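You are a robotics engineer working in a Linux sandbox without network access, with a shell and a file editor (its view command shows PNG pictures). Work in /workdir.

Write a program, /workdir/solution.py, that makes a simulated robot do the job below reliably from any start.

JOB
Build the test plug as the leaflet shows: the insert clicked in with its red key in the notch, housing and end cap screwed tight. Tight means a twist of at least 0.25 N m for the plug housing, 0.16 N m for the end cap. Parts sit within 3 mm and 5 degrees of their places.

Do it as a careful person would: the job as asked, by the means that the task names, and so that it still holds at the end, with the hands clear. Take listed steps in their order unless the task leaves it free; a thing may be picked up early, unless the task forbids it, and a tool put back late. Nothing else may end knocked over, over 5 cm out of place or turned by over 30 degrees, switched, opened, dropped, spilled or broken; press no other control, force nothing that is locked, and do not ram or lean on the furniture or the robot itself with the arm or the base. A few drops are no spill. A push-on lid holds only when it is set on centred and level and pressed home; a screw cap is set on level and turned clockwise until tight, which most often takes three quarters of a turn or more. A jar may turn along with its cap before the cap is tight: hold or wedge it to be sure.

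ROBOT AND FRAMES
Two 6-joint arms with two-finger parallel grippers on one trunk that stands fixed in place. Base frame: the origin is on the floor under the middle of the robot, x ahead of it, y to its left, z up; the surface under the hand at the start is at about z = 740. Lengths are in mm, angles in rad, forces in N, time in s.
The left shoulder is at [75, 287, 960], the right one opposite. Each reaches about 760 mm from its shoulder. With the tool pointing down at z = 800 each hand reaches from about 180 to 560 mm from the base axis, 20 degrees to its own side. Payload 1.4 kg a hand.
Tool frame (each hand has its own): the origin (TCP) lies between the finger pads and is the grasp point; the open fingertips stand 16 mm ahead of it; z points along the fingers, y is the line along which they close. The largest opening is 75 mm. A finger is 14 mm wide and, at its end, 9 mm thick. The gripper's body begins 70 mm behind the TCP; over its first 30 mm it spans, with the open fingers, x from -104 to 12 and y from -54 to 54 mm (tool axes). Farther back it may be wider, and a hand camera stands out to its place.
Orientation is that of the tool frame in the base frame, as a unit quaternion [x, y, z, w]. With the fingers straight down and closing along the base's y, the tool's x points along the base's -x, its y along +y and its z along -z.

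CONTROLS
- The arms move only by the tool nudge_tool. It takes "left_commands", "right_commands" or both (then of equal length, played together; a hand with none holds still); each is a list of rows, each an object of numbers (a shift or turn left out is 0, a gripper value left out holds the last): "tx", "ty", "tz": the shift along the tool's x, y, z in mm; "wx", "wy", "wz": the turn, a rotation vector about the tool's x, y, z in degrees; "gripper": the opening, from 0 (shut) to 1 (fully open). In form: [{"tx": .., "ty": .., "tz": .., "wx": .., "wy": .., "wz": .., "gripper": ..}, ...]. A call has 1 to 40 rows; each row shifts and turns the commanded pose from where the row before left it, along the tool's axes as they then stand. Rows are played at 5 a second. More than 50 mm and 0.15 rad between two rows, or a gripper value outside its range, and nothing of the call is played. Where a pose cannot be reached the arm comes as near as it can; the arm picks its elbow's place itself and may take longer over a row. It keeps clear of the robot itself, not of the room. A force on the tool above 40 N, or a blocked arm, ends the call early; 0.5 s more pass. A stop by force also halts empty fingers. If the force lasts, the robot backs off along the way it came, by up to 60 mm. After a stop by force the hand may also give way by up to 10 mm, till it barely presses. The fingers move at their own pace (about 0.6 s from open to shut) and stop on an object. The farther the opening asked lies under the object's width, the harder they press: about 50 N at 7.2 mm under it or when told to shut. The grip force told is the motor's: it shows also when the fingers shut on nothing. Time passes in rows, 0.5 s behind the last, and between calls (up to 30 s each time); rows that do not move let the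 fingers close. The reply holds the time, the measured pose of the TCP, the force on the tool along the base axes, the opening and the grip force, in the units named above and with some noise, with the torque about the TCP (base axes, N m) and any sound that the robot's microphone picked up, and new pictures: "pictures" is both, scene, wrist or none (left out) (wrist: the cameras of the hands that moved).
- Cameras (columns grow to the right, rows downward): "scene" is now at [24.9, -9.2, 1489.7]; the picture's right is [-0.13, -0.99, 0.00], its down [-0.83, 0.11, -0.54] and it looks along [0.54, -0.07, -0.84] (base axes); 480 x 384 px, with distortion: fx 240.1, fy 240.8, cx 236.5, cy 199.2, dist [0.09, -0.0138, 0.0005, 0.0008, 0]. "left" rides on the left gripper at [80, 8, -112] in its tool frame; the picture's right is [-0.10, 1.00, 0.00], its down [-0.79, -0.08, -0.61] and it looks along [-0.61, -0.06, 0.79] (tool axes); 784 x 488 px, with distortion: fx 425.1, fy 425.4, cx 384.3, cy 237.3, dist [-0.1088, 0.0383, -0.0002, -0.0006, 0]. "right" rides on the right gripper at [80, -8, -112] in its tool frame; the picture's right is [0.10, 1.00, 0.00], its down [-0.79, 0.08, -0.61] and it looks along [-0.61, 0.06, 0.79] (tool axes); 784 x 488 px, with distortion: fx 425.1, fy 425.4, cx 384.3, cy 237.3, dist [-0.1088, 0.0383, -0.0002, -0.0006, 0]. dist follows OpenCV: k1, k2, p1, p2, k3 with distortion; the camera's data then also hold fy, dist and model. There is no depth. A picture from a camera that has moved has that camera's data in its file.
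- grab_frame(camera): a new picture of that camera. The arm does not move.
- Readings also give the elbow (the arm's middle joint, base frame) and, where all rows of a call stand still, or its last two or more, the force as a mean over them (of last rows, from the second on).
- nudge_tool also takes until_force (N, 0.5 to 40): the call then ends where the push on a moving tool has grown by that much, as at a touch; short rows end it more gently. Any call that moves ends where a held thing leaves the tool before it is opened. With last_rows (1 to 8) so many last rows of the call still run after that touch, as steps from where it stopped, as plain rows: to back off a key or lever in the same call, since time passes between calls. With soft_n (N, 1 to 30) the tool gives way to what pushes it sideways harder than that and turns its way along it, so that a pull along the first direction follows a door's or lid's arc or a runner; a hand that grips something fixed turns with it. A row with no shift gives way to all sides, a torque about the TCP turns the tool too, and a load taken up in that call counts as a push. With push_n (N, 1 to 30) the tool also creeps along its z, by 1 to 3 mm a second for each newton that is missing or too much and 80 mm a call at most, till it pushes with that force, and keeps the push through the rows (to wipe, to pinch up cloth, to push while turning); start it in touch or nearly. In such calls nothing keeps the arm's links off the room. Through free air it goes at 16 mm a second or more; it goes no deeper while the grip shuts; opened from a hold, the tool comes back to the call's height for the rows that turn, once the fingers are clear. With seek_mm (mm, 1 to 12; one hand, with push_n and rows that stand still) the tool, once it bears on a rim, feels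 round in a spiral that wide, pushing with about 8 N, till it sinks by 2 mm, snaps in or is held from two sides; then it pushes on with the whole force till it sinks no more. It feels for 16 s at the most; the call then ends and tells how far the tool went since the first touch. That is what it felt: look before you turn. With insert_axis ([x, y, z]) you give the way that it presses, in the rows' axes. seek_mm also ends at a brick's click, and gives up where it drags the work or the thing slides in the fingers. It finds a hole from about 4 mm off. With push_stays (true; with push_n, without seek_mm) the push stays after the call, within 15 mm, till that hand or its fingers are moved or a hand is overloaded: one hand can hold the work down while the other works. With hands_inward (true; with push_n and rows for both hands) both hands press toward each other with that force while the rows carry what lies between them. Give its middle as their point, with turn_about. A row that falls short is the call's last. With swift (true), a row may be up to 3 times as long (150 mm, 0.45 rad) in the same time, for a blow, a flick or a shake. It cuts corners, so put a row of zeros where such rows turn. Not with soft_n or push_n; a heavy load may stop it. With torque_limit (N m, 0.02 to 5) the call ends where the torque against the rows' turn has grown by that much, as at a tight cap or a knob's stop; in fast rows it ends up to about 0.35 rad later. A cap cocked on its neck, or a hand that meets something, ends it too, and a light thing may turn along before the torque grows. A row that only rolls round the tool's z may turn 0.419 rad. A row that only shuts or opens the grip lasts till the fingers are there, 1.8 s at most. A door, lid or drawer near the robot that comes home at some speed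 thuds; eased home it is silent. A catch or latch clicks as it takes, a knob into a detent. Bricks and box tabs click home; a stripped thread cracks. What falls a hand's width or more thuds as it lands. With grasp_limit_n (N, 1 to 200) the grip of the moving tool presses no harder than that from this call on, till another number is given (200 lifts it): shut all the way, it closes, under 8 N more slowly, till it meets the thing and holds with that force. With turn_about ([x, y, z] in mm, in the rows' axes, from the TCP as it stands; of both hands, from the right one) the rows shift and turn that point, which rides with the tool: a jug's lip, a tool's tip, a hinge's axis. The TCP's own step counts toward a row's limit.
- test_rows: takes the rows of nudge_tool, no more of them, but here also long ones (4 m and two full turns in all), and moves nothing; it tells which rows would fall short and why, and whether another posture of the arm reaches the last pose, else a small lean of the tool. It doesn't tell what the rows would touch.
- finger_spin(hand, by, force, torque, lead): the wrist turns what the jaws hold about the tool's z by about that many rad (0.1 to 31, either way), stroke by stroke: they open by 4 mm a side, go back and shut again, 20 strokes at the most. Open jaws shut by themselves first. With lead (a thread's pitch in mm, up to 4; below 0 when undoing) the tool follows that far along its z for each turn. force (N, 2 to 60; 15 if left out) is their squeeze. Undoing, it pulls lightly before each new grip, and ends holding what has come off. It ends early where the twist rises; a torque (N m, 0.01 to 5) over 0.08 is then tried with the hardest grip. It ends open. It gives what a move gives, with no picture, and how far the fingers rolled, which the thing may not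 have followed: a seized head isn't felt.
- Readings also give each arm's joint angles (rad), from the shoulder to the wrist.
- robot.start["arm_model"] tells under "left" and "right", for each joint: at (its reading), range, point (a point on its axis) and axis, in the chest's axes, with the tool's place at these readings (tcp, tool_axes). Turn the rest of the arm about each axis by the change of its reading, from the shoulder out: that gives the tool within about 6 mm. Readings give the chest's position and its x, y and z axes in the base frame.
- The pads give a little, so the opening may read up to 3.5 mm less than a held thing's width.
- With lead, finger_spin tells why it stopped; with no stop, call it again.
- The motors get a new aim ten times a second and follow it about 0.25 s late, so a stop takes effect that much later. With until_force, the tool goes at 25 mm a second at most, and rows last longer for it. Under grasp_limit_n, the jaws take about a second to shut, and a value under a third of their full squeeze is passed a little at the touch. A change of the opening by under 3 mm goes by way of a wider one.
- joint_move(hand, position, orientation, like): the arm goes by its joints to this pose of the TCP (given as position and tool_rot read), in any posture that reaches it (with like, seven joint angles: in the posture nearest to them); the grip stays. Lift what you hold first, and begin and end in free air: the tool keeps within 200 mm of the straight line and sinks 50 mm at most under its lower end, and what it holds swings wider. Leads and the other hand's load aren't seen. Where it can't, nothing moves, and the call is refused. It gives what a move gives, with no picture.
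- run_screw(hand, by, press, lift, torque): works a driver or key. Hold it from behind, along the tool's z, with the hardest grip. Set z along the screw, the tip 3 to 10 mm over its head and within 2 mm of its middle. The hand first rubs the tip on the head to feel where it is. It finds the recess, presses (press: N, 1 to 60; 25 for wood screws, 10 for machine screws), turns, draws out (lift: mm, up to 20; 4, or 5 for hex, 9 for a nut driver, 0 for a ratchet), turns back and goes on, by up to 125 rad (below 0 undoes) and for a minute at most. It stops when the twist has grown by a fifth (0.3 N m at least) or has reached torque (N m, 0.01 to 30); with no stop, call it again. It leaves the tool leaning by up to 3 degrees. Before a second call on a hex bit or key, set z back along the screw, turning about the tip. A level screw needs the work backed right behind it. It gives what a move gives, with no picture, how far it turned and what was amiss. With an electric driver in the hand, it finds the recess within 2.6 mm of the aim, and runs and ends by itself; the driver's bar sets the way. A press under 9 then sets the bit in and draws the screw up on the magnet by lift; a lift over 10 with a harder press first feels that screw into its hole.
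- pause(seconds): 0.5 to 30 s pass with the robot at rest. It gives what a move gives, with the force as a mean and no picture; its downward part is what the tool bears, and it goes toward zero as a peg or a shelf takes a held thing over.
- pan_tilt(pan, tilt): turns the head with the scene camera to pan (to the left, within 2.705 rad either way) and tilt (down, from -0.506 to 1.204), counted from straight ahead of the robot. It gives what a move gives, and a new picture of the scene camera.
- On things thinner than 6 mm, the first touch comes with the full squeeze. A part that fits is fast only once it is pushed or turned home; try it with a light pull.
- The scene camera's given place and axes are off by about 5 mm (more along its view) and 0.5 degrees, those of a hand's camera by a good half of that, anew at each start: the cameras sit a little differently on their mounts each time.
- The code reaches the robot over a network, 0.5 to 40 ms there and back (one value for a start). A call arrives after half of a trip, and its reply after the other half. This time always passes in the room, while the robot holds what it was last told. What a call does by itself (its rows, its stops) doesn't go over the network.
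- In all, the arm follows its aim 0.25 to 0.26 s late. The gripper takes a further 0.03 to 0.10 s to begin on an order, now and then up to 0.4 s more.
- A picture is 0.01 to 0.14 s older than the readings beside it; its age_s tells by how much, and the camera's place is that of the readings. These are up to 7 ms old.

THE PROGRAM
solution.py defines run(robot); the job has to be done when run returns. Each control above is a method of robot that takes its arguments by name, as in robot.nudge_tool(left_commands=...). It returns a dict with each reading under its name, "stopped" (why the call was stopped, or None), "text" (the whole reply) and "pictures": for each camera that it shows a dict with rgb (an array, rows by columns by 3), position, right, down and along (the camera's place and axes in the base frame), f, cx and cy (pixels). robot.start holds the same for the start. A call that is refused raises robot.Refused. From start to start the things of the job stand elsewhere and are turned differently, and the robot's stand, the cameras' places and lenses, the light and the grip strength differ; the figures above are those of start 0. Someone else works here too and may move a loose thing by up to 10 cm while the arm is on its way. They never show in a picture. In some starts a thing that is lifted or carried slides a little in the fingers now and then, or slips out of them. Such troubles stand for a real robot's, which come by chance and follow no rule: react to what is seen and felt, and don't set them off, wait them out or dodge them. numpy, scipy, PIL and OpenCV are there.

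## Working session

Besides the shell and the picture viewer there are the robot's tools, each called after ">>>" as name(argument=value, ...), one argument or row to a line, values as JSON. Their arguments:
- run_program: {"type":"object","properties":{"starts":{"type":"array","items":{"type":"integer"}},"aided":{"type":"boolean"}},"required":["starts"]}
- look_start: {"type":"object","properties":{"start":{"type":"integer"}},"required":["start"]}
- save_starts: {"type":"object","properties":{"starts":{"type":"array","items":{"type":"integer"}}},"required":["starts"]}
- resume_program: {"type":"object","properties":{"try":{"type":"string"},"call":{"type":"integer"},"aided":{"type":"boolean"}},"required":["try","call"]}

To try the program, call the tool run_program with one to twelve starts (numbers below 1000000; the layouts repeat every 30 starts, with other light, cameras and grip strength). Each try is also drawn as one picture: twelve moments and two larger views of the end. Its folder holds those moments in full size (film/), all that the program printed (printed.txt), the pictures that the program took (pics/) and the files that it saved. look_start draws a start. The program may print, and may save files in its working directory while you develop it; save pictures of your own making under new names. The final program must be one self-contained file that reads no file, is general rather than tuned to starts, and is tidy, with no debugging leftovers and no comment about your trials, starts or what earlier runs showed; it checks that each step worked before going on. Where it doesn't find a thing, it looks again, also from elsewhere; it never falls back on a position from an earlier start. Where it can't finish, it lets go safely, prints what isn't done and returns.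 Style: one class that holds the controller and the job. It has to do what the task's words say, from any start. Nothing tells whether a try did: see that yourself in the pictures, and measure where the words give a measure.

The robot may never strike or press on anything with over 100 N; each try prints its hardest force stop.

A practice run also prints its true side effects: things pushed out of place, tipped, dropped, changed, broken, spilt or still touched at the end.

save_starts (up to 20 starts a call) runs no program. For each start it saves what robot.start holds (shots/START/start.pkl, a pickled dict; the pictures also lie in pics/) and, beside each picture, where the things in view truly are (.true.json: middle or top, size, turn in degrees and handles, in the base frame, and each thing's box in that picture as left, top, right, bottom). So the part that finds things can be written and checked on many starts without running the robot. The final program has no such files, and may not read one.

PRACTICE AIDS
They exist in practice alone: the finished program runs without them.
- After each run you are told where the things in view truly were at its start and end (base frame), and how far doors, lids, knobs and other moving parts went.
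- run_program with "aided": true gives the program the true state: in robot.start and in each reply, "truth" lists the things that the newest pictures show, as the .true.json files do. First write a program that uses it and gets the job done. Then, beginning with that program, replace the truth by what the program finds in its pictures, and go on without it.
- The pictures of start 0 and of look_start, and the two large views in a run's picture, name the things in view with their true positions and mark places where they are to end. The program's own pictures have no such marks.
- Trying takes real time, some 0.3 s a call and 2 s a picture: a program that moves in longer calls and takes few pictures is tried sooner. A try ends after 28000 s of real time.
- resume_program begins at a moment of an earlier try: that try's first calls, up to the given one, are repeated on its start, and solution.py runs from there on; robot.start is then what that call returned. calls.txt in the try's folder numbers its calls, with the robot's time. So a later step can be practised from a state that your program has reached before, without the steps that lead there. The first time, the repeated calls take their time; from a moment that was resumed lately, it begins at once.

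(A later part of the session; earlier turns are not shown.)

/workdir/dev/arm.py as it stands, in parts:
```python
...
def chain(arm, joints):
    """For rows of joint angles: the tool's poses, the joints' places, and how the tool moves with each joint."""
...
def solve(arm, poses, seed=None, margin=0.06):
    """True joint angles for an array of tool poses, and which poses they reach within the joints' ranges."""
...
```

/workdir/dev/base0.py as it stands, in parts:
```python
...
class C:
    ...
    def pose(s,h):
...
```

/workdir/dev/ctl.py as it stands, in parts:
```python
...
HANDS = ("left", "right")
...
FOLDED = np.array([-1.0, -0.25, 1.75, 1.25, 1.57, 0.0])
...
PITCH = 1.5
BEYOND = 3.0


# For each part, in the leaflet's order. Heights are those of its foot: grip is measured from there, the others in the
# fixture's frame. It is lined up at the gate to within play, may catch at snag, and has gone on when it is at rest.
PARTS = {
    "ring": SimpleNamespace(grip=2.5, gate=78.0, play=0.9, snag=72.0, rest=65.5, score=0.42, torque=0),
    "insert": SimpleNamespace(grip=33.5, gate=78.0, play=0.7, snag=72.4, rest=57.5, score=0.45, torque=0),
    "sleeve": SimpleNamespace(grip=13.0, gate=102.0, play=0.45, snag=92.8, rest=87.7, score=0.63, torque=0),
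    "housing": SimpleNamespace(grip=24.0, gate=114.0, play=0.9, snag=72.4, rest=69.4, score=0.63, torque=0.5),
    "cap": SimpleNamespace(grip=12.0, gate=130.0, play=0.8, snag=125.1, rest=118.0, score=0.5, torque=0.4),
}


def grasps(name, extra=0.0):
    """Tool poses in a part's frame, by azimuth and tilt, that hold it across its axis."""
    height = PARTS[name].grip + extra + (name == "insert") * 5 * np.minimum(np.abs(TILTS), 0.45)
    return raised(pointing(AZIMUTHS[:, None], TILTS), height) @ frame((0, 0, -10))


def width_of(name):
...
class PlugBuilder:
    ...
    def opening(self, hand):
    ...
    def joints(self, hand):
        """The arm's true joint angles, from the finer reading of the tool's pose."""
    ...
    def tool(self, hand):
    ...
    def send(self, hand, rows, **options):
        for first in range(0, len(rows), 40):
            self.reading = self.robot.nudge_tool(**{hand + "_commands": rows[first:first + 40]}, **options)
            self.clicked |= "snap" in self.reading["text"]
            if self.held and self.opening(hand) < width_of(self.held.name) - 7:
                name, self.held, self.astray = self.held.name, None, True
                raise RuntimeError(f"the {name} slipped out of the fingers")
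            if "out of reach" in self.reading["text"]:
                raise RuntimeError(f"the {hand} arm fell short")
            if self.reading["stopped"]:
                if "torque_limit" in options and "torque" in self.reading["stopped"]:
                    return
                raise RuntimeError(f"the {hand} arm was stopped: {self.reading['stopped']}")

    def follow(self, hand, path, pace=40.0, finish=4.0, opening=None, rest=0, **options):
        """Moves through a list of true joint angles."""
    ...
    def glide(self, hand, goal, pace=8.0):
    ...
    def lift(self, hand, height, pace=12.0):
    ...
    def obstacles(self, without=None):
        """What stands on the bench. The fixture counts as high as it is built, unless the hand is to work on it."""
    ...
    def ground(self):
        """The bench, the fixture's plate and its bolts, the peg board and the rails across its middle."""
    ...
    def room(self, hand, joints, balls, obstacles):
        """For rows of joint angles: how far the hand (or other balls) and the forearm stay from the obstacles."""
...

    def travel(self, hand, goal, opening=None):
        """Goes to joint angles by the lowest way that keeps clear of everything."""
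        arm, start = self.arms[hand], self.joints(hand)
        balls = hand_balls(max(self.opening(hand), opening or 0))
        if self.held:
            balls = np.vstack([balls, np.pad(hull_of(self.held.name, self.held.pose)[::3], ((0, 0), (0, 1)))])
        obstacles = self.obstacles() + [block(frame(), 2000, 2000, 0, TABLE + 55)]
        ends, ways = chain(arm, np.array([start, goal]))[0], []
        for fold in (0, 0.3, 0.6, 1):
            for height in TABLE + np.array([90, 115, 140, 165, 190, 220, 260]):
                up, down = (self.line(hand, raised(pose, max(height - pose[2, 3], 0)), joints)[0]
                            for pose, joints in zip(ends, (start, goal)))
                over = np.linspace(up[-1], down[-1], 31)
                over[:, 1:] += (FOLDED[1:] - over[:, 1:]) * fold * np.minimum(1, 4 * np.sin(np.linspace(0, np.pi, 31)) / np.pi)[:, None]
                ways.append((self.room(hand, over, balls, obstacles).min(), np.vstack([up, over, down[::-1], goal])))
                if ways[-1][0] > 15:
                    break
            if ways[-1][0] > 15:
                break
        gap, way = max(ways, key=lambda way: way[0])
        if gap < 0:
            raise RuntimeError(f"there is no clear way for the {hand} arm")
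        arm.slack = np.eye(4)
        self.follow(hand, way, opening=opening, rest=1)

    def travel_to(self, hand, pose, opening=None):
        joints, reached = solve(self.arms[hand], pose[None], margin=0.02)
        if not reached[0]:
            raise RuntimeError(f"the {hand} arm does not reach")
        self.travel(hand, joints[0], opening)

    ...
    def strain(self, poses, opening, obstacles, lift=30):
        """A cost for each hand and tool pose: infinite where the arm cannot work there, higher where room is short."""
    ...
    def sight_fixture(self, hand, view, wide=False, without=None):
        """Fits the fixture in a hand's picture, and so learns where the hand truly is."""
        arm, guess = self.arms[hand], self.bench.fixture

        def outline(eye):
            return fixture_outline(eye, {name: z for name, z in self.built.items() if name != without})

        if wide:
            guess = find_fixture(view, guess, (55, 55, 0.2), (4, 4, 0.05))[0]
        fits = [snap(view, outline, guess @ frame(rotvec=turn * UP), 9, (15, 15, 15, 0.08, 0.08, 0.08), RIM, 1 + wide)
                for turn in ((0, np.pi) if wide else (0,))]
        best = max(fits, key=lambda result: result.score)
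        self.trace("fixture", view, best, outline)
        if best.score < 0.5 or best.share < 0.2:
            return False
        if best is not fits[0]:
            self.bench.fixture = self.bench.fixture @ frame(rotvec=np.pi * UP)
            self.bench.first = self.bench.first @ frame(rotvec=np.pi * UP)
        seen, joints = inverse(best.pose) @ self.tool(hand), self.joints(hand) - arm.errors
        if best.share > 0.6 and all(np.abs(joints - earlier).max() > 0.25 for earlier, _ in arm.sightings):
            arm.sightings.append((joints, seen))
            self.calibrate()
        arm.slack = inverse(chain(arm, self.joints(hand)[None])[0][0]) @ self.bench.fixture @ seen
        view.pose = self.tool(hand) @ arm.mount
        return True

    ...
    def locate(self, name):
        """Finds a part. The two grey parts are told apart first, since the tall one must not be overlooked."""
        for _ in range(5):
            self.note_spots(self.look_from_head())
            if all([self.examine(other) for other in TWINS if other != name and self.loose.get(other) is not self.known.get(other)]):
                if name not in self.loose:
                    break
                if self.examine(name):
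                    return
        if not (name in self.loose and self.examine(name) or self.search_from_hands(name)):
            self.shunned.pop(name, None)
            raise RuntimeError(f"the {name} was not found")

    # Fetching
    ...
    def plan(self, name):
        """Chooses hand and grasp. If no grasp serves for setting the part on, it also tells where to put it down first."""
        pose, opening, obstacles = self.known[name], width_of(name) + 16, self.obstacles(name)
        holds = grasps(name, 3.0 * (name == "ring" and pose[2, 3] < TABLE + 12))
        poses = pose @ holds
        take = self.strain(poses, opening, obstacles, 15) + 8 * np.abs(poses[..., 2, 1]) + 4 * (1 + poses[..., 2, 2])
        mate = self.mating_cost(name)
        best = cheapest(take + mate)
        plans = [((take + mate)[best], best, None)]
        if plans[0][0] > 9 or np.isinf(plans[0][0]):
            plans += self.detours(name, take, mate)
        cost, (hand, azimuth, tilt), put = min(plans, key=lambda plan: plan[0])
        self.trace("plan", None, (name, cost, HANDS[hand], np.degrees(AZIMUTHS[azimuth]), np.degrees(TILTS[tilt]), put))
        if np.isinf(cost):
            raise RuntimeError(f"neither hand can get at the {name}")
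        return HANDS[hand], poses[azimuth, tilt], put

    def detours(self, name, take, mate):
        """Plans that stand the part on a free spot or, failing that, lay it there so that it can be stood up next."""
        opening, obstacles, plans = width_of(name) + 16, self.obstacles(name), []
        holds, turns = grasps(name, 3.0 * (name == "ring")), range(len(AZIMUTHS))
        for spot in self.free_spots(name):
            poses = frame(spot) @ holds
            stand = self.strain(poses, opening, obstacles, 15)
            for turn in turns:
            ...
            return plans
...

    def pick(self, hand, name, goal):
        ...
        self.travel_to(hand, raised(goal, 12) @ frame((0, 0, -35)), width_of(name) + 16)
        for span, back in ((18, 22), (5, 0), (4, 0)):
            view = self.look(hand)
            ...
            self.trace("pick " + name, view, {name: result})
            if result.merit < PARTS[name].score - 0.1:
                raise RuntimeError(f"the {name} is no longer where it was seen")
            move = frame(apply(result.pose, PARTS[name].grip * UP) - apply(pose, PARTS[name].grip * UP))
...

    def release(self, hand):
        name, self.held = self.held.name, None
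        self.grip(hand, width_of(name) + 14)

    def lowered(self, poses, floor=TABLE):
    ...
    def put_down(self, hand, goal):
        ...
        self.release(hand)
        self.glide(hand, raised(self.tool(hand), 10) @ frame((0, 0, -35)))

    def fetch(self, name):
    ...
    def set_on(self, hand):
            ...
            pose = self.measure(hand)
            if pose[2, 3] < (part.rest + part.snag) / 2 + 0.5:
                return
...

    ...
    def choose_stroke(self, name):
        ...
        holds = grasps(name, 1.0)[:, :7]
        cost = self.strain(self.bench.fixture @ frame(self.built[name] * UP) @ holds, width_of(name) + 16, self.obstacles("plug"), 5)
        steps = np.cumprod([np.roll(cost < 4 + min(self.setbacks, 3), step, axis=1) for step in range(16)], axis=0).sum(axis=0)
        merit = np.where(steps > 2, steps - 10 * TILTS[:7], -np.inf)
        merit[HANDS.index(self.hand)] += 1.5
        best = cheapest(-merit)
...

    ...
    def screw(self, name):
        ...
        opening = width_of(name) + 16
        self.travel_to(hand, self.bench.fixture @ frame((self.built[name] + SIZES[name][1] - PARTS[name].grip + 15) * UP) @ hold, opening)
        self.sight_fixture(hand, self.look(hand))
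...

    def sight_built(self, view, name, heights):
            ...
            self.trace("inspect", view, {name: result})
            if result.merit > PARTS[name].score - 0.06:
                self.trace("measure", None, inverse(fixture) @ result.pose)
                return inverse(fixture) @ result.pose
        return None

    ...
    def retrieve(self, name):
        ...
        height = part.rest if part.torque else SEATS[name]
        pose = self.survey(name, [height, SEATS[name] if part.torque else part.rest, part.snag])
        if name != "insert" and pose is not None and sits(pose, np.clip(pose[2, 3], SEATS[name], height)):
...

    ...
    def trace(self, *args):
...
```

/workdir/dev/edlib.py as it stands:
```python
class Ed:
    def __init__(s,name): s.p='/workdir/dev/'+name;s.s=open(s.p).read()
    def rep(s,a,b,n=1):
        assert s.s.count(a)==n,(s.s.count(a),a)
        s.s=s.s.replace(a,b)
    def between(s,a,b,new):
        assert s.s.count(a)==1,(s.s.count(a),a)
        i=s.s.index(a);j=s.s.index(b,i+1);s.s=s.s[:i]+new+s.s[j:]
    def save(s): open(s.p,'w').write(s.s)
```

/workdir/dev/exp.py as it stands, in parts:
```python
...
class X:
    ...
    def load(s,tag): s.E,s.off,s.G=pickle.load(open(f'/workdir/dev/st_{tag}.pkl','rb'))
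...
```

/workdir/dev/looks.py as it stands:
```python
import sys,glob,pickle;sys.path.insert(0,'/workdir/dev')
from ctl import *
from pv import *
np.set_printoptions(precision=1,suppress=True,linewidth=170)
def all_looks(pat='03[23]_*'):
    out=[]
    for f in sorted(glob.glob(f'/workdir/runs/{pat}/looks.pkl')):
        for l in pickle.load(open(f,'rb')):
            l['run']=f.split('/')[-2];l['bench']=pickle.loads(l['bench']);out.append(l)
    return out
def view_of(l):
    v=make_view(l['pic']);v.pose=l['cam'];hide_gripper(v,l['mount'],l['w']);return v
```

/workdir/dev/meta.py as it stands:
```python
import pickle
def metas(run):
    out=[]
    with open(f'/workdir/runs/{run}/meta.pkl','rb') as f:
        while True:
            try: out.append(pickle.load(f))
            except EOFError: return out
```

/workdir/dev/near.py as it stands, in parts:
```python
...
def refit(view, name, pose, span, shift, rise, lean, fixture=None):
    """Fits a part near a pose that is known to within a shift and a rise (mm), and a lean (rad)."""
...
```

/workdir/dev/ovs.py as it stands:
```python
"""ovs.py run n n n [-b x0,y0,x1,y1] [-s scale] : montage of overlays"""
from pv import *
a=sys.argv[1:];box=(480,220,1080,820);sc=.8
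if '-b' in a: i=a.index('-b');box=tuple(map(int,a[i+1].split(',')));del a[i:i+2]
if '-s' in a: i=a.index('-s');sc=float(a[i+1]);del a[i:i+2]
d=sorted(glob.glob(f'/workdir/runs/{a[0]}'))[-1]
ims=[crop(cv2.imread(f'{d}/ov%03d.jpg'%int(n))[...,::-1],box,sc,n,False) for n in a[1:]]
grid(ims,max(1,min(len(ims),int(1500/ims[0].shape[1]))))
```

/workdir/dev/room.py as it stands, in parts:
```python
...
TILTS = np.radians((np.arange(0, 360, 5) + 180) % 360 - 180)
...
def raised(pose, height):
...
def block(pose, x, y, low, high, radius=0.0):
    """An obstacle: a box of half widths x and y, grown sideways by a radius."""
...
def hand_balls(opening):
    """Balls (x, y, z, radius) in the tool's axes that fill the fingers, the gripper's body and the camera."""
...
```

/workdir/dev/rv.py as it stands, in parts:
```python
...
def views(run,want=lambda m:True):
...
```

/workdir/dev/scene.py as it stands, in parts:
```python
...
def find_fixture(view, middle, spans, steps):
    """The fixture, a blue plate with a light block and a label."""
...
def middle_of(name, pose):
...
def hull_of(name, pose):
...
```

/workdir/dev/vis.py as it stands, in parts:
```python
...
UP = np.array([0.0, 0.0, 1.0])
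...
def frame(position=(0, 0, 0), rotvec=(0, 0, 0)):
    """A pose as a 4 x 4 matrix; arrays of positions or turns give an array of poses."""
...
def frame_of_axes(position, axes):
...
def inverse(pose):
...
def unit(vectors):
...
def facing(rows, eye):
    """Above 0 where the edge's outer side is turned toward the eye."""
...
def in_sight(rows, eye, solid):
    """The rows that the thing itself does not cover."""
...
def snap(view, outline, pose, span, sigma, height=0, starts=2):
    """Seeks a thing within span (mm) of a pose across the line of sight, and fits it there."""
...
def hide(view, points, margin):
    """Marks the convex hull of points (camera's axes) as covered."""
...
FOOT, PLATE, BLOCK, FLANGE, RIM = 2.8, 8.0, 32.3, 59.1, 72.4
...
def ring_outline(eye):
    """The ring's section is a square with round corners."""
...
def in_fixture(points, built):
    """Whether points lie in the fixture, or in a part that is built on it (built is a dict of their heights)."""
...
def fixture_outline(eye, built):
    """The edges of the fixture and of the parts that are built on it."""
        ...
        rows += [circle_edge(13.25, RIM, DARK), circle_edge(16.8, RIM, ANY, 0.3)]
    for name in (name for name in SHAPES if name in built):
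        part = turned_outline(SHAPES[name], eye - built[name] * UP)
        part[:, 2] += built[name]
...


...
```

```bash
cd /workdir; grep -H "slipped" runs/03[6-9]*/out.txt runs/04*/out.txt | cut -c1-120; echo; for d in runs/04[1-3]*; do echo $d; grep -E "torque [0-9]|== screw" $d/out.txt | sed -E 's/ torque / /; s/== screw.*/|/' | awk '{ if ($1=="|") printf "\n   "; else { gsub(/[\[\],]/,""); printf "%s:%s ", int($2), $5 } }'; echo; done
```

```text
runs/041_start17/out.txt:38 ERROR the ring slipped out of the fingers
runs/043_start2/out.txt:163 ERROR the housing slipped out of the fingers
runs/043_start8/out.txt:146 ERROR the housing slipped out of the fingers

runs/041_start17

runs/041_start2

runs/041_start5

runs/041_start8

runs/042_start8

runs/043_start0

   
   
   
   
   
   
   
   
runs/043_start17

   192:0.21 194:0.27 196:0.36 198:0.41 202:0.26 204:0.38 206:0.47 208:0.58 
   29:0.25 30:0.51 
runs/043_start2

   101:0.22 103:0.33 105:0.42 107:0.42 109:0.56 
   177:0.18 179:0.29 181:0.36 184:0.31 187:0.19 189:0.29 191:0.37 193:0.51 
runs/043_start22

   96:0.14 98:0.33 100:0.46 102:0.56 
   179:0.18 182:0.25 184:0.25 186:0.39 188:0.53 
runs/043_start5

   186:0.19 188:0.34 190:0.39 192:0.45 194:0.58 
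   37:0.24 39:0.44 
runs/043_start8
grep: runs/042_start8/out.txt: No such file or directory
```

```bash
cd /workdir; cp dev/ctl.py dev/ctl_v3.py; cat > dev/e1.py <<'EOF'
from edlib import *
e=Ed('ctl.py')
e.between("# For each part, in the leaflet's order.","def grasps(",'''# For each part, in the leaflet's order. Heights are those of its foot: grip is measured from there, the others in the
# fixture's frame. It is lined up at the gate to within play, has gone on when it is below past, and is let go at rest.
PARTS = {
    "ring": SimpleNamespace(grip=4.0, gate=78.0, play=0.9, past=71.4, rest=65.5, score=0.42, torque=0),
    "insert": SimpleNamespace(grip=34.5, gate=78.0, play=0.7, past=66.0, rest=57.5, score=0.45, torque=0),
    "sleeve": SimpleNamespace(grip=13.0, gate=102.0, play=0.45, past=90.7, rest=87.7, score=0.63, torque=0),
    "housing": SimpleNamespace(grip=24.0, gate=114.0, play=0.9, past=71.4, rest=69.4, score=0.63, torque=0.5),
    "cap": SimpleNamespace(grip=12.0, gate=130.0, play=0.8, past=122.0, rest=118.0, score=0.5, torque=0.4),
}


''')
e.rep('3.0 * (name == "ring" and pose[2, 3] < TABLE + 12)','1.5 * (name == "ring" and pose[2, 3] < TABLE + 12)')
e.rep('grasps(name, 3.0 * (name == "ring"))','grasps(name, 1.5 * (name == "ring"))')
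e.rep("if pose[2, 3] < (part.rest + part.snag) / 2 + 0.5:","if pose[2, 3] < part.past:")
e.rep("part.rest, part.snag])","part.rest, part.past + 2])")
e.between("    def travel(self, hand, goal, opening=None):","    def travel_to(",'''    def travel(self, hand, goal, opening=None):
        """Goes to joint angles by the lowest way that keeps clear of everything. A part is carried low and slowly."""
        arm, start = self.arms[hand], self.joints(hand)
        balls, floor, dip = hand_balls(max(self.opening(hand), opening or 0)), [block(frame(), 2000, 2000, 0, TABLE + 55)], 0
        if self.held:
            balls = np.vstack([balls, np.pad(hull_of(self.held.name, self.held.pose)[::3], ((0, 0), (0, 1)))])
            floor, dip = self.ground(), 6
        rises, ways = 14.0 * np.arange(-dip, 16), []
        up, down = (solve(arm, raised(chain(arm, joints[None])[0][0], rises), joints, 0.01)[0] for joints in (start, goal))
        stages = np.arange(5 + int(np.linalg.norm((goal - start) * (30, 30, 25, 15, 15, 10))))
        for fold in (0, 0.3, 0.6, 1):
            over = np.linspace(up, down, len(stages))
            folding = fold * np.minimum(1, 1.3 * np.sin(np.pi * stages / stages[-1]))
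            over[..., 1:] += (FOLDED[1:] - over[..., 1:]) * folding[:, None, None]
            gaps = self.room(hand, over.reshape(-1, 6), balls, self.obstacles() + floor).reshape(len(stages), -1)
            levels = np.argmax(np.minimum(gaps, 19) - 0.03 * rises, axis=1)
            levels[[0, -1]] = np.maximum(levels[[0, -1]], dip)
            levels = np.max(levels - np.maximum(np.abs(stages - stages[:, None]) - 2, 0), axis=1)
            ways.append((gaps[stages, levels].min(), np.vstack([up[dip:levels[0]], over[stages, levels], down[dip:levels[-1]][::-1], goal])))
            if ways[-1][0] > 12:
                break
        gap, way = max(ways, key=lambda way: way[0])
        if gap < 0:
            raise RuntimeError(f"there is no clear way for the {hand} arm")
        arm.slack = np.eye(4)
        self.follow(hand, way, 20 if self.held else 40, opening=opening, rest=1)

''')
e.rep('''                name, self.held, self.astray = self.held.name, None, True
''','''                name, self.held = self.held.name, None
                self.astray = np.linalg.norm((self.tool(hand) - self.bench.fixture)[:2, 3]) < 110
''')
e.rep('''            self.shunned.pop(name, None)
            raise RuntimeError(f"the {name} was not found")''','''            self.shunned.pop(name, None)
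            self.astray = True
            raise RuntimeError(f"the {name} was not found")''')
e.rep('''        for span, back in ((18, 22), (5, 0), (4, 0)):''','''        for span, back, least in ((18, 22, PARTS[name].score - 0.1), (5, 0, 0.35), (4, 0, 0.3)):''')
e.rep("if result.merit < PARTS[name].score - 0.1:\n","if result.merit < least:\n")
e.rep("        self.glide(hand, raised(self.tool(hand), 10) @ frame((0, 0, -35)))\n","        self.lift(hand, 35)\n")
e.between('''        cost = self.strain(self.bench.fixture @ frame(self.built[name] * UP) @ holds,''','''        merit[HANDS.index(self.hand)] += 1.5''','''        poses = self.bench.fixture @ frame(self.built[name] * UP) @ holds
        cost, first = (self.strain(poses, width_of(name) + 16, self.obstacles("plug"), lift) for lift in (5, HOVER + 3))
        steps = np.cumprod([np.roll(cost < 4 + min(self.setbacks, 3), step, axis=1) for step in range(16)], axis=0).sum(axis=0)
        merit = np.where((steps > 2) & np.isfinite(first), steps - 10 * TILTS[:7], -np.inf)
''')
e.rep("frame((self.built[name] + SIZES[name][1] - PARTS[name].grip + 15) * UP) @ hold","frame((self.built[name] + HOVER) * UP) @ hold")
e.rep("BEYOND = 3.0\n","BEYOND = 3.0\nHOVER = 27.0\n")
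e.rep('''            if result.merit > PARTS[name].score - 0.06:
                self.trace("measure", None, inverse(fixture) @ result.pose)
                return inverse(fixture) @ result.pose
''','''            pose = inverse(fixture) @ result.pose
            if result.merit > PARTS[name].score - 0.06 and pose[2, 3] > SEATS[name] - 4:
                self.trace("measure", None, pose)
                return pose
''')
e.save()
EOF
python3 dev/e1.py; grep -n "at \[" runs/043_start22/out.txt | sed -n 1,60p | cut -c1-130
```

```text
11:39    at [-1.6 -3.  99.6] [-1.6 -7.3]   h0.87/0.80 f0.81/0.69 G [0.  0.2 8.1]
14:42    at [ 3.2 -0.3 98.1] [-0.1 -0.3]   h0.80/0.80 f0.83/0.71 G [-0.   0.2  8. ]
15:44    at [-2.4 -0.6 77.3] [-0.7 -0.1]   h0.82/0.80 f0.84/0.69 G [0.  0.2 8. ]
16:46    at [ 0.2  0.5 78.3] [ 0.1 -0.1]   h0.81/0.80 f0.85/0.70 G [0.1 0.2 8. ]
17:48    at [ 0.3  0.9 71.8] [0.3 0.1]   h0.71/0.80 f0.84/0.68 G [0.2 0.2 7.8]
18:51    at [-0.5  0.4 79.5] [ 0.  -0.1]   h0.81/0.80 f0.85/0.70 G [0.1 0.2 7.9]
19:53    at [ 0.1  0.6 71. ] [0.2 0.3]   h0.77/0.77 f0.85/0.68 G [0.1 0.2 7.9]
20:56    at [-0.3  0.4 77.1] [-0.  -0.4]   h0.81/0.80 f0.86/0.69 G [0.  0.2 8. ]
21:58    at [-0.2 -0.9 76.6] [0.1 0.3]   h0.78/0.80 f0.85/0.69 G [0.1 0.2 7.9]
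22:60    at [-2.4  0.8 79.3] [-0.1  0.2]   h0.81/0.80 f0.86/0.71 G [0.1 0.2 7.9]
23:62    at [-0.7 -0.2 78.1] [ 0.1 -0. ]   h0.80/0.80 f0.84/0.70 G [0.1 0.2 7.9]
24:64    at [-0.4 -0.1 70.9] [0.3 0.6]   h0.63/0.80 f0.87/0.68 G [0.2 0.1 7.9]
25:67    at [ 1.4  1.  78.3] [ 0.2 -0. ]   h0.80/0.80 f0.85/0.69 G [0.1 0.3 8. ]
26:69    at [ 0.8  0.7 71.8] [0.3 0.5]   h0.64/0.80 f0.84/0.68 G [0.1 0.2 7.9]
27:72    at [ 0.1 -1.2 77.8] [-0.1  0.1]   h0.80/0.80 f0.84/0.69 G [0.  0.3 8. ]
28:74    at [ 0.1 -0.5 70.9] [-0.3  0.5]   h0.64/0.77 f0.85/0.66 G [0.2 0.1 7.8]
29:77    at [ 0.   0.8 77.3] [-0.1  0.1]   h0.83/0.80 f0.87/0.69 G [0.1 0.3 7.9]
30:79    at [ 0.1  1.4 71.9] [0.2 0.6]   h0.69/0.80 f0.86/0.68 G [-0.1  0.1  8.2]
31:82    at [-2.3  0.4 77.7] [0.3 0.3]   h0.82/0.80 f0.86/0.70 G [0.  0.2 8. ]
32:84    at [-2.5 -0.4 78.7] [-0.1 -0.3]   h0.81/0.80 f0.86/0.70 G [0.  0.2 8. ]
33:86    at [-2.2 -0.8 72.8] [ 0.1 -0.1]   h0.81/0.80 f0.85/0.69 G [0.  0.2 8. ]
34:89    at [ 2.3  0.2 77.1] [0.2 0.7]   h0.82/0.80 f0.84/0.68 G [-0.   0.2  8.2]
35:91    at [ 2.2  2.  72.9] [0.2 0.3]   h0.66/0.80 f0.86/0.67 G [-0.   0.2  8.1]
43:113    at [ 1.2  2.6 97.7] [ 0.5 -1. ]   h0.80/0.88 f0.82/0.74 G [ 0.6 -0.  16.3]
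44:115    at [-2.3  0.1 79.2] [-1.   0.2]   h0.83/0.86 f0.85/0.69 G [ 0.8 -0.  16. ]
45:117    at [-0.3  0.1 77.9] [-0.1  0.1]   h0.79/0.86 f0.85/0.70 G [ 0.8 -0.  16. ]
46:119    at [-0.1 -0.3 62.1] [0.5 0.1]   h0.71/0.81 f0.85/0.68 G [ 0.9 -0.1 15.9]
48:123    at [-0.2 -0.2 59.1] [0.6 0.4]   G 
65:171    at [ 2.7  2.2 98.3] [ 0.1 -1.2] spin -2.3  h0.58/0.68 f0.79/0.85 G [ 0.3 -0.4 42.9]
66:173    at [-1.7 -1.1 79.2] [0.2 0.3] spin 0.2  h0.62/0.69 f0.78/0.82 G [ 0.5 -0.4 42.5]
67:175    at [ 0.5  0.3 77.7] [0.3 0.4] spin 1.0  h0.61/0.68 f0.81/0.80 G [ 0.5 -0.3 42.5]
68:177    at [-0.5 -0.3 53.5] [0.2 0.6] spin 0.4  h0.57/0.55 f0.84/0.78 G [ 0.4 -0.2 42.6]
69:179    at [-0.4  0.2 50.4] [0.1 0.3] spin -0.2  h0.58/0.56 f0.84/0.78 G [ 0.5 -0.3 42.5]
72:184    at [ 0.4 -0.  50. ] [-0.2  0.2]   G 
80:198    at [ -0.7   1.4 117.8] [-1.6 -0.8]   h0.82/0.65 f0.82/0.83 G [ 1.1  0.  22.7]
81:200    at [ 1.  -3.  98.2] [0.2 0.8]   h0.86/0.64 f0.82/0.72 G [ 1.1  0.1 22.7]
82:202    at [ -0.5   1.8 106.4] [-0.4 -0.4]   h0.86/0.65 f0.81/0.74 G [ 1.1  0.1 22.6]
83:204    at [ -0.2   1.2 104.4] [-0.1 -0.2]   h0.86/0.65 f0.82/0.72 G [ 1.2  0.1 22.6]
84:206    at [ -0.7   0.  103.9] [-0.1 -0.2]   h0.86/0.65 f0.82/0.72 G [ 1.1  0.1 22.7]
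85:208    at [  0.2   0.5 102.9] [ 0.2 -0.1]   h0.85/0.65 f0.81/0.73 G [ 1.1  0.1 22.7]
86:210    at [  0.7  -1.2 100.2] [ 0.3 -0. ]   h0.85/0.65 f0.80/0.71 G [ 1.1  0.1 22.6]
87:212    at [  0.    0.6 104.6] [-0.1 -0. ]   h0.85/0.65 f0.81/0.73 G [ 1.1  0.  22.6]
88:214    at [-0.  -0.1 88.4] [0.7 0. ]   h0.81/0.66 f0.83/0.63 G [ 1.  -0.  23.1]
90:218    at [ 0.  -0.  88.4] [-1.  -0.4]   G 
102:247    at [  3.1   3.4 128.2] [-0.9 -1. ]   h0.72/0.81 f0.79/0.56 G [ 0.9 -0.1 34.8]
103:249    at [  0.1   5.3 121.2] [1.3 3.9]   h0.71/0.81 f0.79/0.48 G [ 1.1 -0.2 34.7]
104:251    at [ -2.3  -8.8 111.4] [-0.7 -4.6]   h0.77/0.81 f0.85/0.40 G [ 1.  -0.2 34.6]
105:253    at [ -0.6  -2.8 111.7] [-0.6 -1.4]   h0.76/0.81 f0.85/0.40 G [ 1.  -0.2 34.7]
106:255    at [  2.3   7.6 114.3] [0.4 3.7]   h0.73/0.81 f0.78/0.48 G [ 1.  -0.2 34.7]
109:258    at [  0.5   7.  128.4] [-0.   3.4]   h0.74/0.81 f0.76/0.53 G [ 1.  -0.2 34.7]
110:260    at [ -0.8 -10.6 110.1] [-1.6 -3.5]   h0.75/0.81 f0.83/0.43 G [ 1.  -0.1 34.6]
111:262    at [  0.3   7.  111.7] [0.1 0.6]   h0.73/0.81 f0.70/0.51 G [ 1.1 -0.2 34.7]
112:264    at [  1.1  -6.  111.7] [-0.6 -0.5]   h0.73/0.81 f0.83/0.42 G [ 1.  -0.1 34.7]
120:285    at [  3.4   8.9 130. ] [-0.7  2.5]   h0.74/0.79 f0.72/0.60 G [ 0.6 -0.1 33.1]
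121:287    at [  1.2  -9.8 112.1] [-0.1 -3.1]   h0.74/0.79 f0.82/0.43 G [ 0.6 -0.1 33.1]
122:289    at [ -1.1   7.3 116.2] [-0.2  3.4]   h0.74/0.79 f0.75/0.48 G [ 0.7 -0.1 33.1]
123:291    at [  2.3  -5.4 111.6] [ 1.5 -2.8]   h0.77/0.79 f0.83/0.41 G [ 0.6 -0.1 33. ]
126:294    at [  3.3  -6.8 124.2] [ 0.  -0.1]   h0.76/0.79 f0.64/0.59 G [ 0.4 -0.  33.1]
127:296    at [ -2.2  -6.2 113.8] [-0.7  1.7]   h0.76/0.79 f0.62/0.50 G [ 0.5 -0.1 33.1]
128:298    at [ -0.3   8.9 112.1] [-1.1 -0.4]   h0.76/0.79 f0.81/0.40 G [ 0.5 -0.  33.1]
```

```bash
cd /workdir; rm -f view/a.png; python3 dev/ovs.py 043_start22 249 251 255 -b 380,120,1180,920 -s 0.62; python3 - <<'EOF'
import sys;sys.path.insert(0,'/workdir/dev')
from meta import *
M=metas('043_start22')
m=[m for m in M if m['n']==249][0]
for k,t in m['truth'].items(): print(k,{a:b for a,b in t.items() if a in('centre','top','yaw','tilt','size')})
EOF
```

```text
ring {'centre': [424.0, 1.0, 804.0], 'size': [42.0, 42.0, 4.0], 'yaw': -33.0, 'tilt': 0}
sleeve {'centre': [424.0, 0.0, 841.0], 'size': [25.0, 25.0, 22.0], 'yaw': 110.0, 'tilt': 0}
insert {'centre': [423.0, -1.0, 817.0], 'size': [26.0, 29.0, 50.0], 'yaw': -44.0, 'tilt': 0}
housing {'centre': [423.0, 2.0, 891.0], 'size': [42.0, 42.0, 62.0], 'yaw': 93.0, 'tilt': 0}
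cap {'centre': [480.0, 39.0, 750.0], 'size': [34.0, 34.0, 20.0], 'yaw': 161.0, 'tilt': 0}
peg board {'centre': [523.0, 100.0, 747.0], 'size': [320.0, 72.0, 15.0], 'yaw': -45.0, 'tilt': 0}
leaflet {'centre': [609.0, 281.0, 873.0], 'size': [420.0, 193.0, 265.0], 'yaw': -45.0, 'tilt': 0}
insulating tape {'centre': [367.0, 721.0, 749.0], 'size': [62.0, 62.0, 19.0], 'yaw': -45.0, 'tilt': 0}
```

View /workdir/view/a.png

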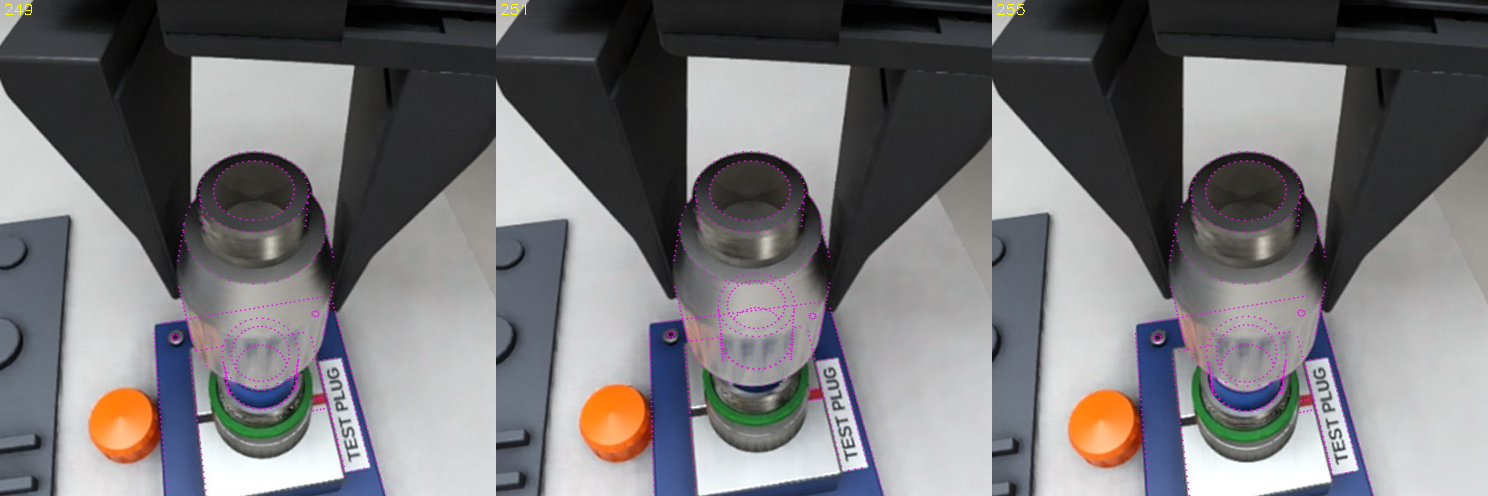

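```bash
cd /workdir; cat > dev/tfix.py <<'EOF'
"""replay of measure views: error of the held part's place in the fixture's frame, against the truth"""
from rv import *
import vis,sys
def variant(ring):
    def ol(eye,built):
        rows=fixture_outline(eye,built)
        if ring and 'ring' in built and 'housing' not in built:
            r=ring_outline(eye-built['ring']*UP);r[:,2]+=built['ring'];r[:,12]=ring
            r=r[facing(np.c_[r[:,:6],r[:,:3]*(1,1,0)],eye)>-0.3*19]
            rows=np.vstack([rows,in_sight(r,eye,lambda p:in_fixture(p,built))])
        return rows
    return ol
V={'old':(0,(15,15,15,.08,.08,.08)),'ring':(0.6,(15,15,15,.08,.08,.08)),'tight':(0,(5,5,5,.02,.02,.02)),'both':(0.6,(5,5,5,.02,.02,.02)),'both2':(0.6,(4,4,4,.01,.01,.01))}
for run in sys.argv[2:]:
    vs=views(run,lambda m:m['held'] and m['held']['name'] in sys.argv[1] and np.linalg.norm((m['tool']-m['fixture'])[:2,3])<40)
    raw={}
    for h in HANDS:
        mm=[m for m in metas(run) if m['h']==h];js=[j for j in sorted(glob.glob(f'/workdir/runs/{run}/pics/*_{h}.json')) if not j.endswith('.true.json')][1:]
        for m,j in zip(mm,js): d=json.load(open(j));raw[m['n']]=frame_of_axes(d['position'],[d[a] for a in('right','down','along')])
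    last={};lastn=-9;E={k:[] for k in V}
    for m,v in vs:
        name=m['held']['name'];F=m['fixture'];tool=m['tool']
        res=refit(v,name,tool@m['held']['pose'],2,1.5,1.5,.03,F);C=inverse(v.pose)@res.pose
        hide(v,hull_of(name,C),3);T=m['truth'];cam0=v.pose.copy();line=''
        fx=[t for k,t in T.items() if 'fixture' in k or 'body' in k];axis=np.array((T.get('sleeve') if 'sleeve' in m['built'] else T.get('ring') if 'ring' in m['built'] else fx[0])['centre'],float)
        tr=(np.array(T[name]['centre'])-axis)@F[:3,:3]
        for k,(ring,sig) in V.items():
            v.pose=last[k]@inverse(raw[lastn])@raw[m['n']] if m['n']-lastn<=3 else cam0
            ol=variant(ring);r=snap(v,lambda e:ol(e,m['built']),F,9,sig,RIM,1)
            v.pose=last[k]=F@inverse(r.pose)@v.pose
            P=inverse(F)@v.pose@C;err=(middle_of(name,P)-tr)[:2];E[k].append(err)
            line+=' | %s %.2f %s'%(k,r.score,err)
        lastn=m['n']
        if len(sys.argv)==3: print(m['n'],line)
    print(run,*['%s %s sd %s'%(k,np.mean(e,0),np.std(e,0)) for k,e in E.items() if e],sep='\n   ')
EOF
python3 dev/tfix.py housing 043_start22
```

```text
Traceback (most recent call last):
  File "/workdir/dev/tfix.py", line 15, in <module>
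    vs=views(run,lambda m:m['held'] and m['held']['name'] in sys.argv[1] and np.linalg.norm((m['tool']-m['fixture'])[:2,3])<40)
  File "/workdir/dev/rv.py", line 13, in views
    if want(m):
       ~~~~^^^
  File "/workdir/dev/tfix.py", line 15, in <lambda>
    vs=views(run,lambda m:m['held'] and m['held']['name'] in sys.argv[1] and np.linalg.norm((m['tool']-m['fixture'])[:2,3])<40)
                                                                                             ~^^^^^^^^
KeyError: 'tool'
```

```bash
cd /workdir; sed -i "s/(m\['tool'\]-m\['fixture'\])\[:2,3\])<40/(m['cam']@inverse(m['mount'])-m['fixture'])[:2,3])<40/" dev/tfix.py; python3 dev/tfix.py housing 043_start22
```

```text
247  | old 0.79 [ 0.6 -0.7] | ring 0.77 [ 0.6 -0.6] | tight 0.79 [ 0.6 -0.7] | both 0.77 [ 0.6 -0.6] | both2 0.77 [ 0.6 -0.6]
249  | old 0.71 [1.4 7. ] | ring 0.81 [-2.3 -1.2] | tight 0.71 [0.6 6.6] | both 0.81 [-0.7  0.4] | both2 0.82 [-0.6  0.4]
251  | old 0.85 [-0.7 -2. ] | ring 0.82 [-0.3 -0.8] | tight 0.85 [-0.5 -1.6] | both 0.82 [-0.1 -0.7] | both2 0.82 [-0.1 -0.7]
253  | old 0.85 [-0.2 -1.4] | ring 0.81 [ 0.1 -0.7] | tight 0.85 [-0.2 -1.4] | both 0.81 [-0.3 -0.8] | both2 0.81 [-0.1 -0.7]
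255  | old 0.70 [2.  7.3] | ring 0.80 [-0.1  0.2] | tight 0.71 [0.6 4.9] | both 0.80 [-0.2  0. ] | both2 0.80 [-0.1  0.1]
258  | old 0.76 [0.5 8.9] | ring 0.78 [ 0.1 -0.5] | tight 0.76 [0.5 8.8] | both 0.78 [ 0.2 -0.5] | both2 0.78 [ 0.1 -0.5]
260  | old 0.83 [-0.4  0.2] | ring 0.82 [-0.4  0.8] | tight 0.83 [-0.9  0.9] | both 0.82 [-0.4  0.8] | both2 0.82 [-0.3  0.7]
262  | old 0.77 [0.5 5.6] | ring 0.78 [0.2 0.6] | tight 0.70 [-1.7  6.6] | both 0.78 [0.2 0.6] | both2 0.78 [0.2 0.6]
264  | old 0.83 [-2.9 -1.4] | ring 0.79 [ 0.6 -0.4] | tight 0.82 [-2.7 -1.1] | both 0.79 [-0.   0.2] | both2 0.79 [-0.   0.2]
285  | old 0.72 [0.9 6.7] | ring 0.74 [ 0.6 -0.8] | tight 0.64 [0.4 5.2] | both 0.74 [ 0.6 -0.8] | both2 0.74 [ 0.5 -0.8]
287  | old 0.82 [ 0.7 -1.4] | ring 0.81 [ 0.4 -0.5] | tight 0.82 [ 0.6 -1.2] | both 0.80 [ 0.7 -0.9] | both2 0.80 [ 0.5 -0.7]
289  | old 0.67 [1.5 9. ] | ring 0.78 [1.1 0.5] | tight 0.67 [-0.3  6.5] | both 0.78 [0.5 1.1] | both2 0.78 [0.9 0.4]
291  | old 0.83 [ 3.7 -2. ] | ring 0.78 [ 1.  -0.3] | tight 0.83 [ 3.3 -1.7] | both 0.79 [ 2.6 -0.6] | both2 0.78 [ 1.  -0.3]
294  | old 0.57 [ 0.6 -9.2] | ring 0.54 [  0.7 -10.3] | tight 0.57 [ 1.9 -9.6] | both 0.75 [ 1.  -0.3] | both2 0.54 [ 0.6 -9.9]
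296  | old 0.64 [ 0.1 -6.2] | ring 0.80 [1.1 0.8] | tight 0.54 [ -0.  -17.1] | both 0.79 [1.1 0.8] | both2 0.79 [1.2 0.8]
298  | old 0.81 [-1.6  0.9] | ring 0.78 [0.9 0.7] | tight 0.46 [  0.2 -25.6] | both 0.78 [1.  0.7] | both2 0.78 [1.  0.7]
300  | old 0.82 [-2.2  1. ] | ring 0.79 [1.2 0.5] | tight 0.50 [ -0.6 -22.5] | both 0.79 [1.3 0.4] | both2 0.79 [1.2 0.5]
302  | old 0.82 [-2.9  2.3] | ring 0.79 [1.6 1.3] | tight 0.50 [ -0.4 -20.3] | both 0.79 [1.6 1.2] | both2 0.79 [1.6 1.2]
304  | old 0.77 [ 0.1 -0.3] | ring 0.76 [1.2 0.6] | tight 0.57 [ 0.2 -9. ] | both 0.76 [0.5 0. ] | both2 0.76 [1.5 0.5]
306  | old 0.67 [-1.5 -9.1] | ring 0.78 [0.9 0.7] | tight 0.56 [  0.4 -10.5] | both 0.79 [0.9 0.7] | both2 0.78 [0.9 0.7]
330  | old 0.76 [ 0.2 -0.6] | ring 0.74 [ 0.3 -0.6] | tight 0.75 [ 0.3 -0.6] | both 0.74 [ 0.3 -0.6] | both2 0.74 [ 0.3 -0.6]
332  | old 0.87 [-0.2 -0.7] | ring 0.83 [0.5 0.6] | tight 0.87 [-0.2 -0.7] | both 0.83 [0.5 0.4] | both2 0.82 [ 0.4 -0.3]
334  | old 0.85 [-0.4 -0.7] | ring 0.82 [-0.1  0.2] | tight 0.85 [-0.4 -0.7] | both 0.82 [-0.1  0.5] | both2 0.82 [-0.1  0.3]
336  | old 0.86 [-0.4 -0.6] | ring 0.84 [-0.3 -0.6] | tight 0.86 [-0.4 -0.6] | both 0.84 [-0.3 -0.5] | both2 0.84 [-0.2 -0.5]
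043_start22
   old [-0.   0.5] sd [1.5 4.8]
   ring [ 0.4 -0.4] sd [0.8 2.2]
   tight [ 0.1 -3.6] sd [1.1 9.4]
   both [0.5 0.1] sd [0.7 0.7]
   both2 [ 0.5 -0.4] sd [0.6 2.1]
```

```bash
cd /workdir; python3 - <<'EOF'
import sys;sys.path.insert(0,'dev')
from edlib import *
e=Ed('tfix.py')
e.between("V={","for run in","V={'old':(0,(15,15,15,.08,.08,.08)),'both':(0.6,(5,5,5,.02,.02,.02)),'fall':(0.6,(5,5,5,.02,.02,.02)),'fall1':(1.0,(5,5,5,.02,.02,.02))}\n")
e.rep("            v.pose=last[k]=F@","""            if k[:4]=='fall' and r.score<.72:
                r=max(r,snap(v,lambda e:ol(e,m['built']),F,14,(12,12,12,.05,.05,.05),RIM,3),key=lambda r:r.merit)
            v.pose=last[k]=F@""")
e.save()
EOF
(python3 dev/tfix.py housing 043_start22 043_start5 043_start17 043_start2 043_start0 > /tmp/a.txt &  python3 dev/tfix.py cap 043_start22 043_start5 043_start17 043_start2 >/tmp/b.txt; wait); cat /tmp/a.txt /tmp/b.txt
```

```text
043_start22
   old [-0.   0.5] sd [1.5 4.8]
   both [0.5 0.1] sd [0.7 0.7]
   fall [0.5 0.1] sd [0.7 0.7]
   fall1 [0.6 0.2] sd [0.5 0.6]
043_start5
   old [-0.5 -0. ] sd [0.1 0.4]
   both [-0.5  0. ] sd [0.2 0.4]
   fall [-0.5  0. ] sd [0.1 0.4]
   fall1 [-0.5  0.1] sd [0.2 0.4]
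043_start17
   old [11.7 -0.1] sd [7.6 0.7]
   both [-0.9  0.2] sd [0.5 0.3]
   fall [-0.9  0.2] sd [0.5 0.3]
   fall1 [-1.1  0.3] sd [0.6 0.4]
043_start2
   old [-1.1  0.3] sd [0.6 0.3]
   both [-0.8 -0.2] sd [0.4 0.3]
   fall [-0.8 -0.2] sd [0.4 0.3]
   fall1 [-0.8 -0. ] sd [0.4 0.3]
043_start0
   old [-1.   0.5] sd [0.5 0.3]
   both [ 0.6 -0.2] sd [0.5 0.3]
   fall [ 0.6 -0.2] sd [0.5 0.3]
   fall1 [ 0.6 -0.3] sd [0.5 0.3]
043_start22
   old [0.1 0.1] sd [0.2 0.2]
   both [0.1 0.1] sd [0.2 0.2]
   fall [0.1 0.1] sd [0.2 0.2]
   fall1 [0.1 0.1] sd [0.2 0.2]Traceback (most recent call last):
  File "/workdir/dev/tfix.py", line 25, in <module>
    fx=[t for k,t in T.items() if 'fixture' in k or 'body' in k];axis=np.array((T.get('sleeve') if 'sleeve' in m['built'] else T.get('ring') if 'ring' in m['built'] else fx[0])['centre'],float)
                                                                               ~~~~~~~~~~~~~~~~~~~~~~~~~~~~~~~~~~~~~~~~~~~~~~~~~~~~~~~~~~~~~~~~~~~~~~~~~~~~~~~~~~~~~~~~~~~~~~~~~^^^^^^^^^^
TypeError: 'NoneType' object is not subscriptable
```

```bash
cd /workdir; python3 - <<'EOF'
import sys;sys.path.insert(0,'dev')
from edlib import *
e=Ed('tfix.py')
e.between("        fx=[t for","        tr=","        axis=np.array([m2['truth'][k]['centre'] for m2 in metas(run) for k in('ring','sleeve') if k in m2['built'] and k in m2['truth']],float).mean(0)\n")
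e.save()
EOF
python3 dev/tfix.py cap 043_start5 043_start17 043_start2 | grep -v fall1
python3 - <<'EOF'
import sys;sys.path.insert(0,'dev')
from edlib import *
e=Ed('vis.py')
e.rep('''    for name in (name for name in SHAPES if name in built):
''','''    if "sleeve" in built and "housing" not in built:
        ring = ring_outline(eye - built["ring"] * UP)
        ring[:, 2], ring[:, 12] = ring[:, 2] + built["ring"], 0.8
        rows.append(ring[ring[:, :2] @ unit(eye[:2]) > -6])
    for name in (name for name in SHAPES if name in built):
''')
e.save()
e=Ed('ctl.py')
e.between('''        if wide:
            guess = find_fixture''','''        self.trace("fixture", view, best, outline)''','''        if wide:
            guess = find_fixture(view, guess, (55, 55, 0.2), (4, 4, 0.05))[0]
            fits = [snap(view, outline, guess @ frame(rotvec=turn * UP), 9, (15, 15, 15, 0.08, 0.08, 0.08), RIM) for turn in (0, np.pi)]
        else:
            fits = [snap(view, outline, guess, 9, (5, 5, 5, 0.02, 0.02, 0.02), RIM, 1)]
            if fits[0].score < 0.72:
                fits.append(snap(view, outline, guess, 14, (12, 12, 12, 0.05, 0.05, 0.05), RIM, 3))
        best = max(fits, key=lambda result: result.merit)
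''')
e.rep("        if best is not fits[0]:\n","        if wide and best is fits[1]:\n")
e.save()
EOF
python3 dev/tplan.py 0 2 8 22
```

```text
043_start5
   old [-0.5 -1. ] sd [0.4 0.2]
   both [-0.5 -1. ] sd [0.3 0.2]
   fall [-0.5 -1. ] sd [0.3 0.2]
043_start17
   old [-0.3  0. ] sd [0.2 0.2]
   both [-0.3  0. ] sd [0.2 0.2]
   fall [-0.3  0. ] sd [0.2 0.2]
043_start2
   old [-0.5  0.7] sd [0.3 0.4]
   both [-0.5  0.7] sd [0.3 0.4]
   fall [-0.5  0.7] sd [0.3 0.4]
0 r 9 r t30 | i 7 l t30 | s 1 l t-5 | h 2 l t-15 | (l t2 n14) | c 7 r t30 | (l t4 n11) 8s
2 r -0 l t0 | i 8 r t50 PUT | s 10 l t15 | h -0 l t0 | (l t0 n15) | c -0 l t0 | (l t0 n15) 22s
8 r 1 r t-5 | i 13 r t-60 PUT | s 2 r t-15 | h 2 r t-10 | (l t0 n16) | c 1 l t-5 | (l t0 n16) 15s
22 r -0 l t0 | i 23 l t115 PUT | s -0 l t0 | h 8 r t40 PUT | (l t1 n16) | c 5 l t-15 | (l t1 n16) 34s
```

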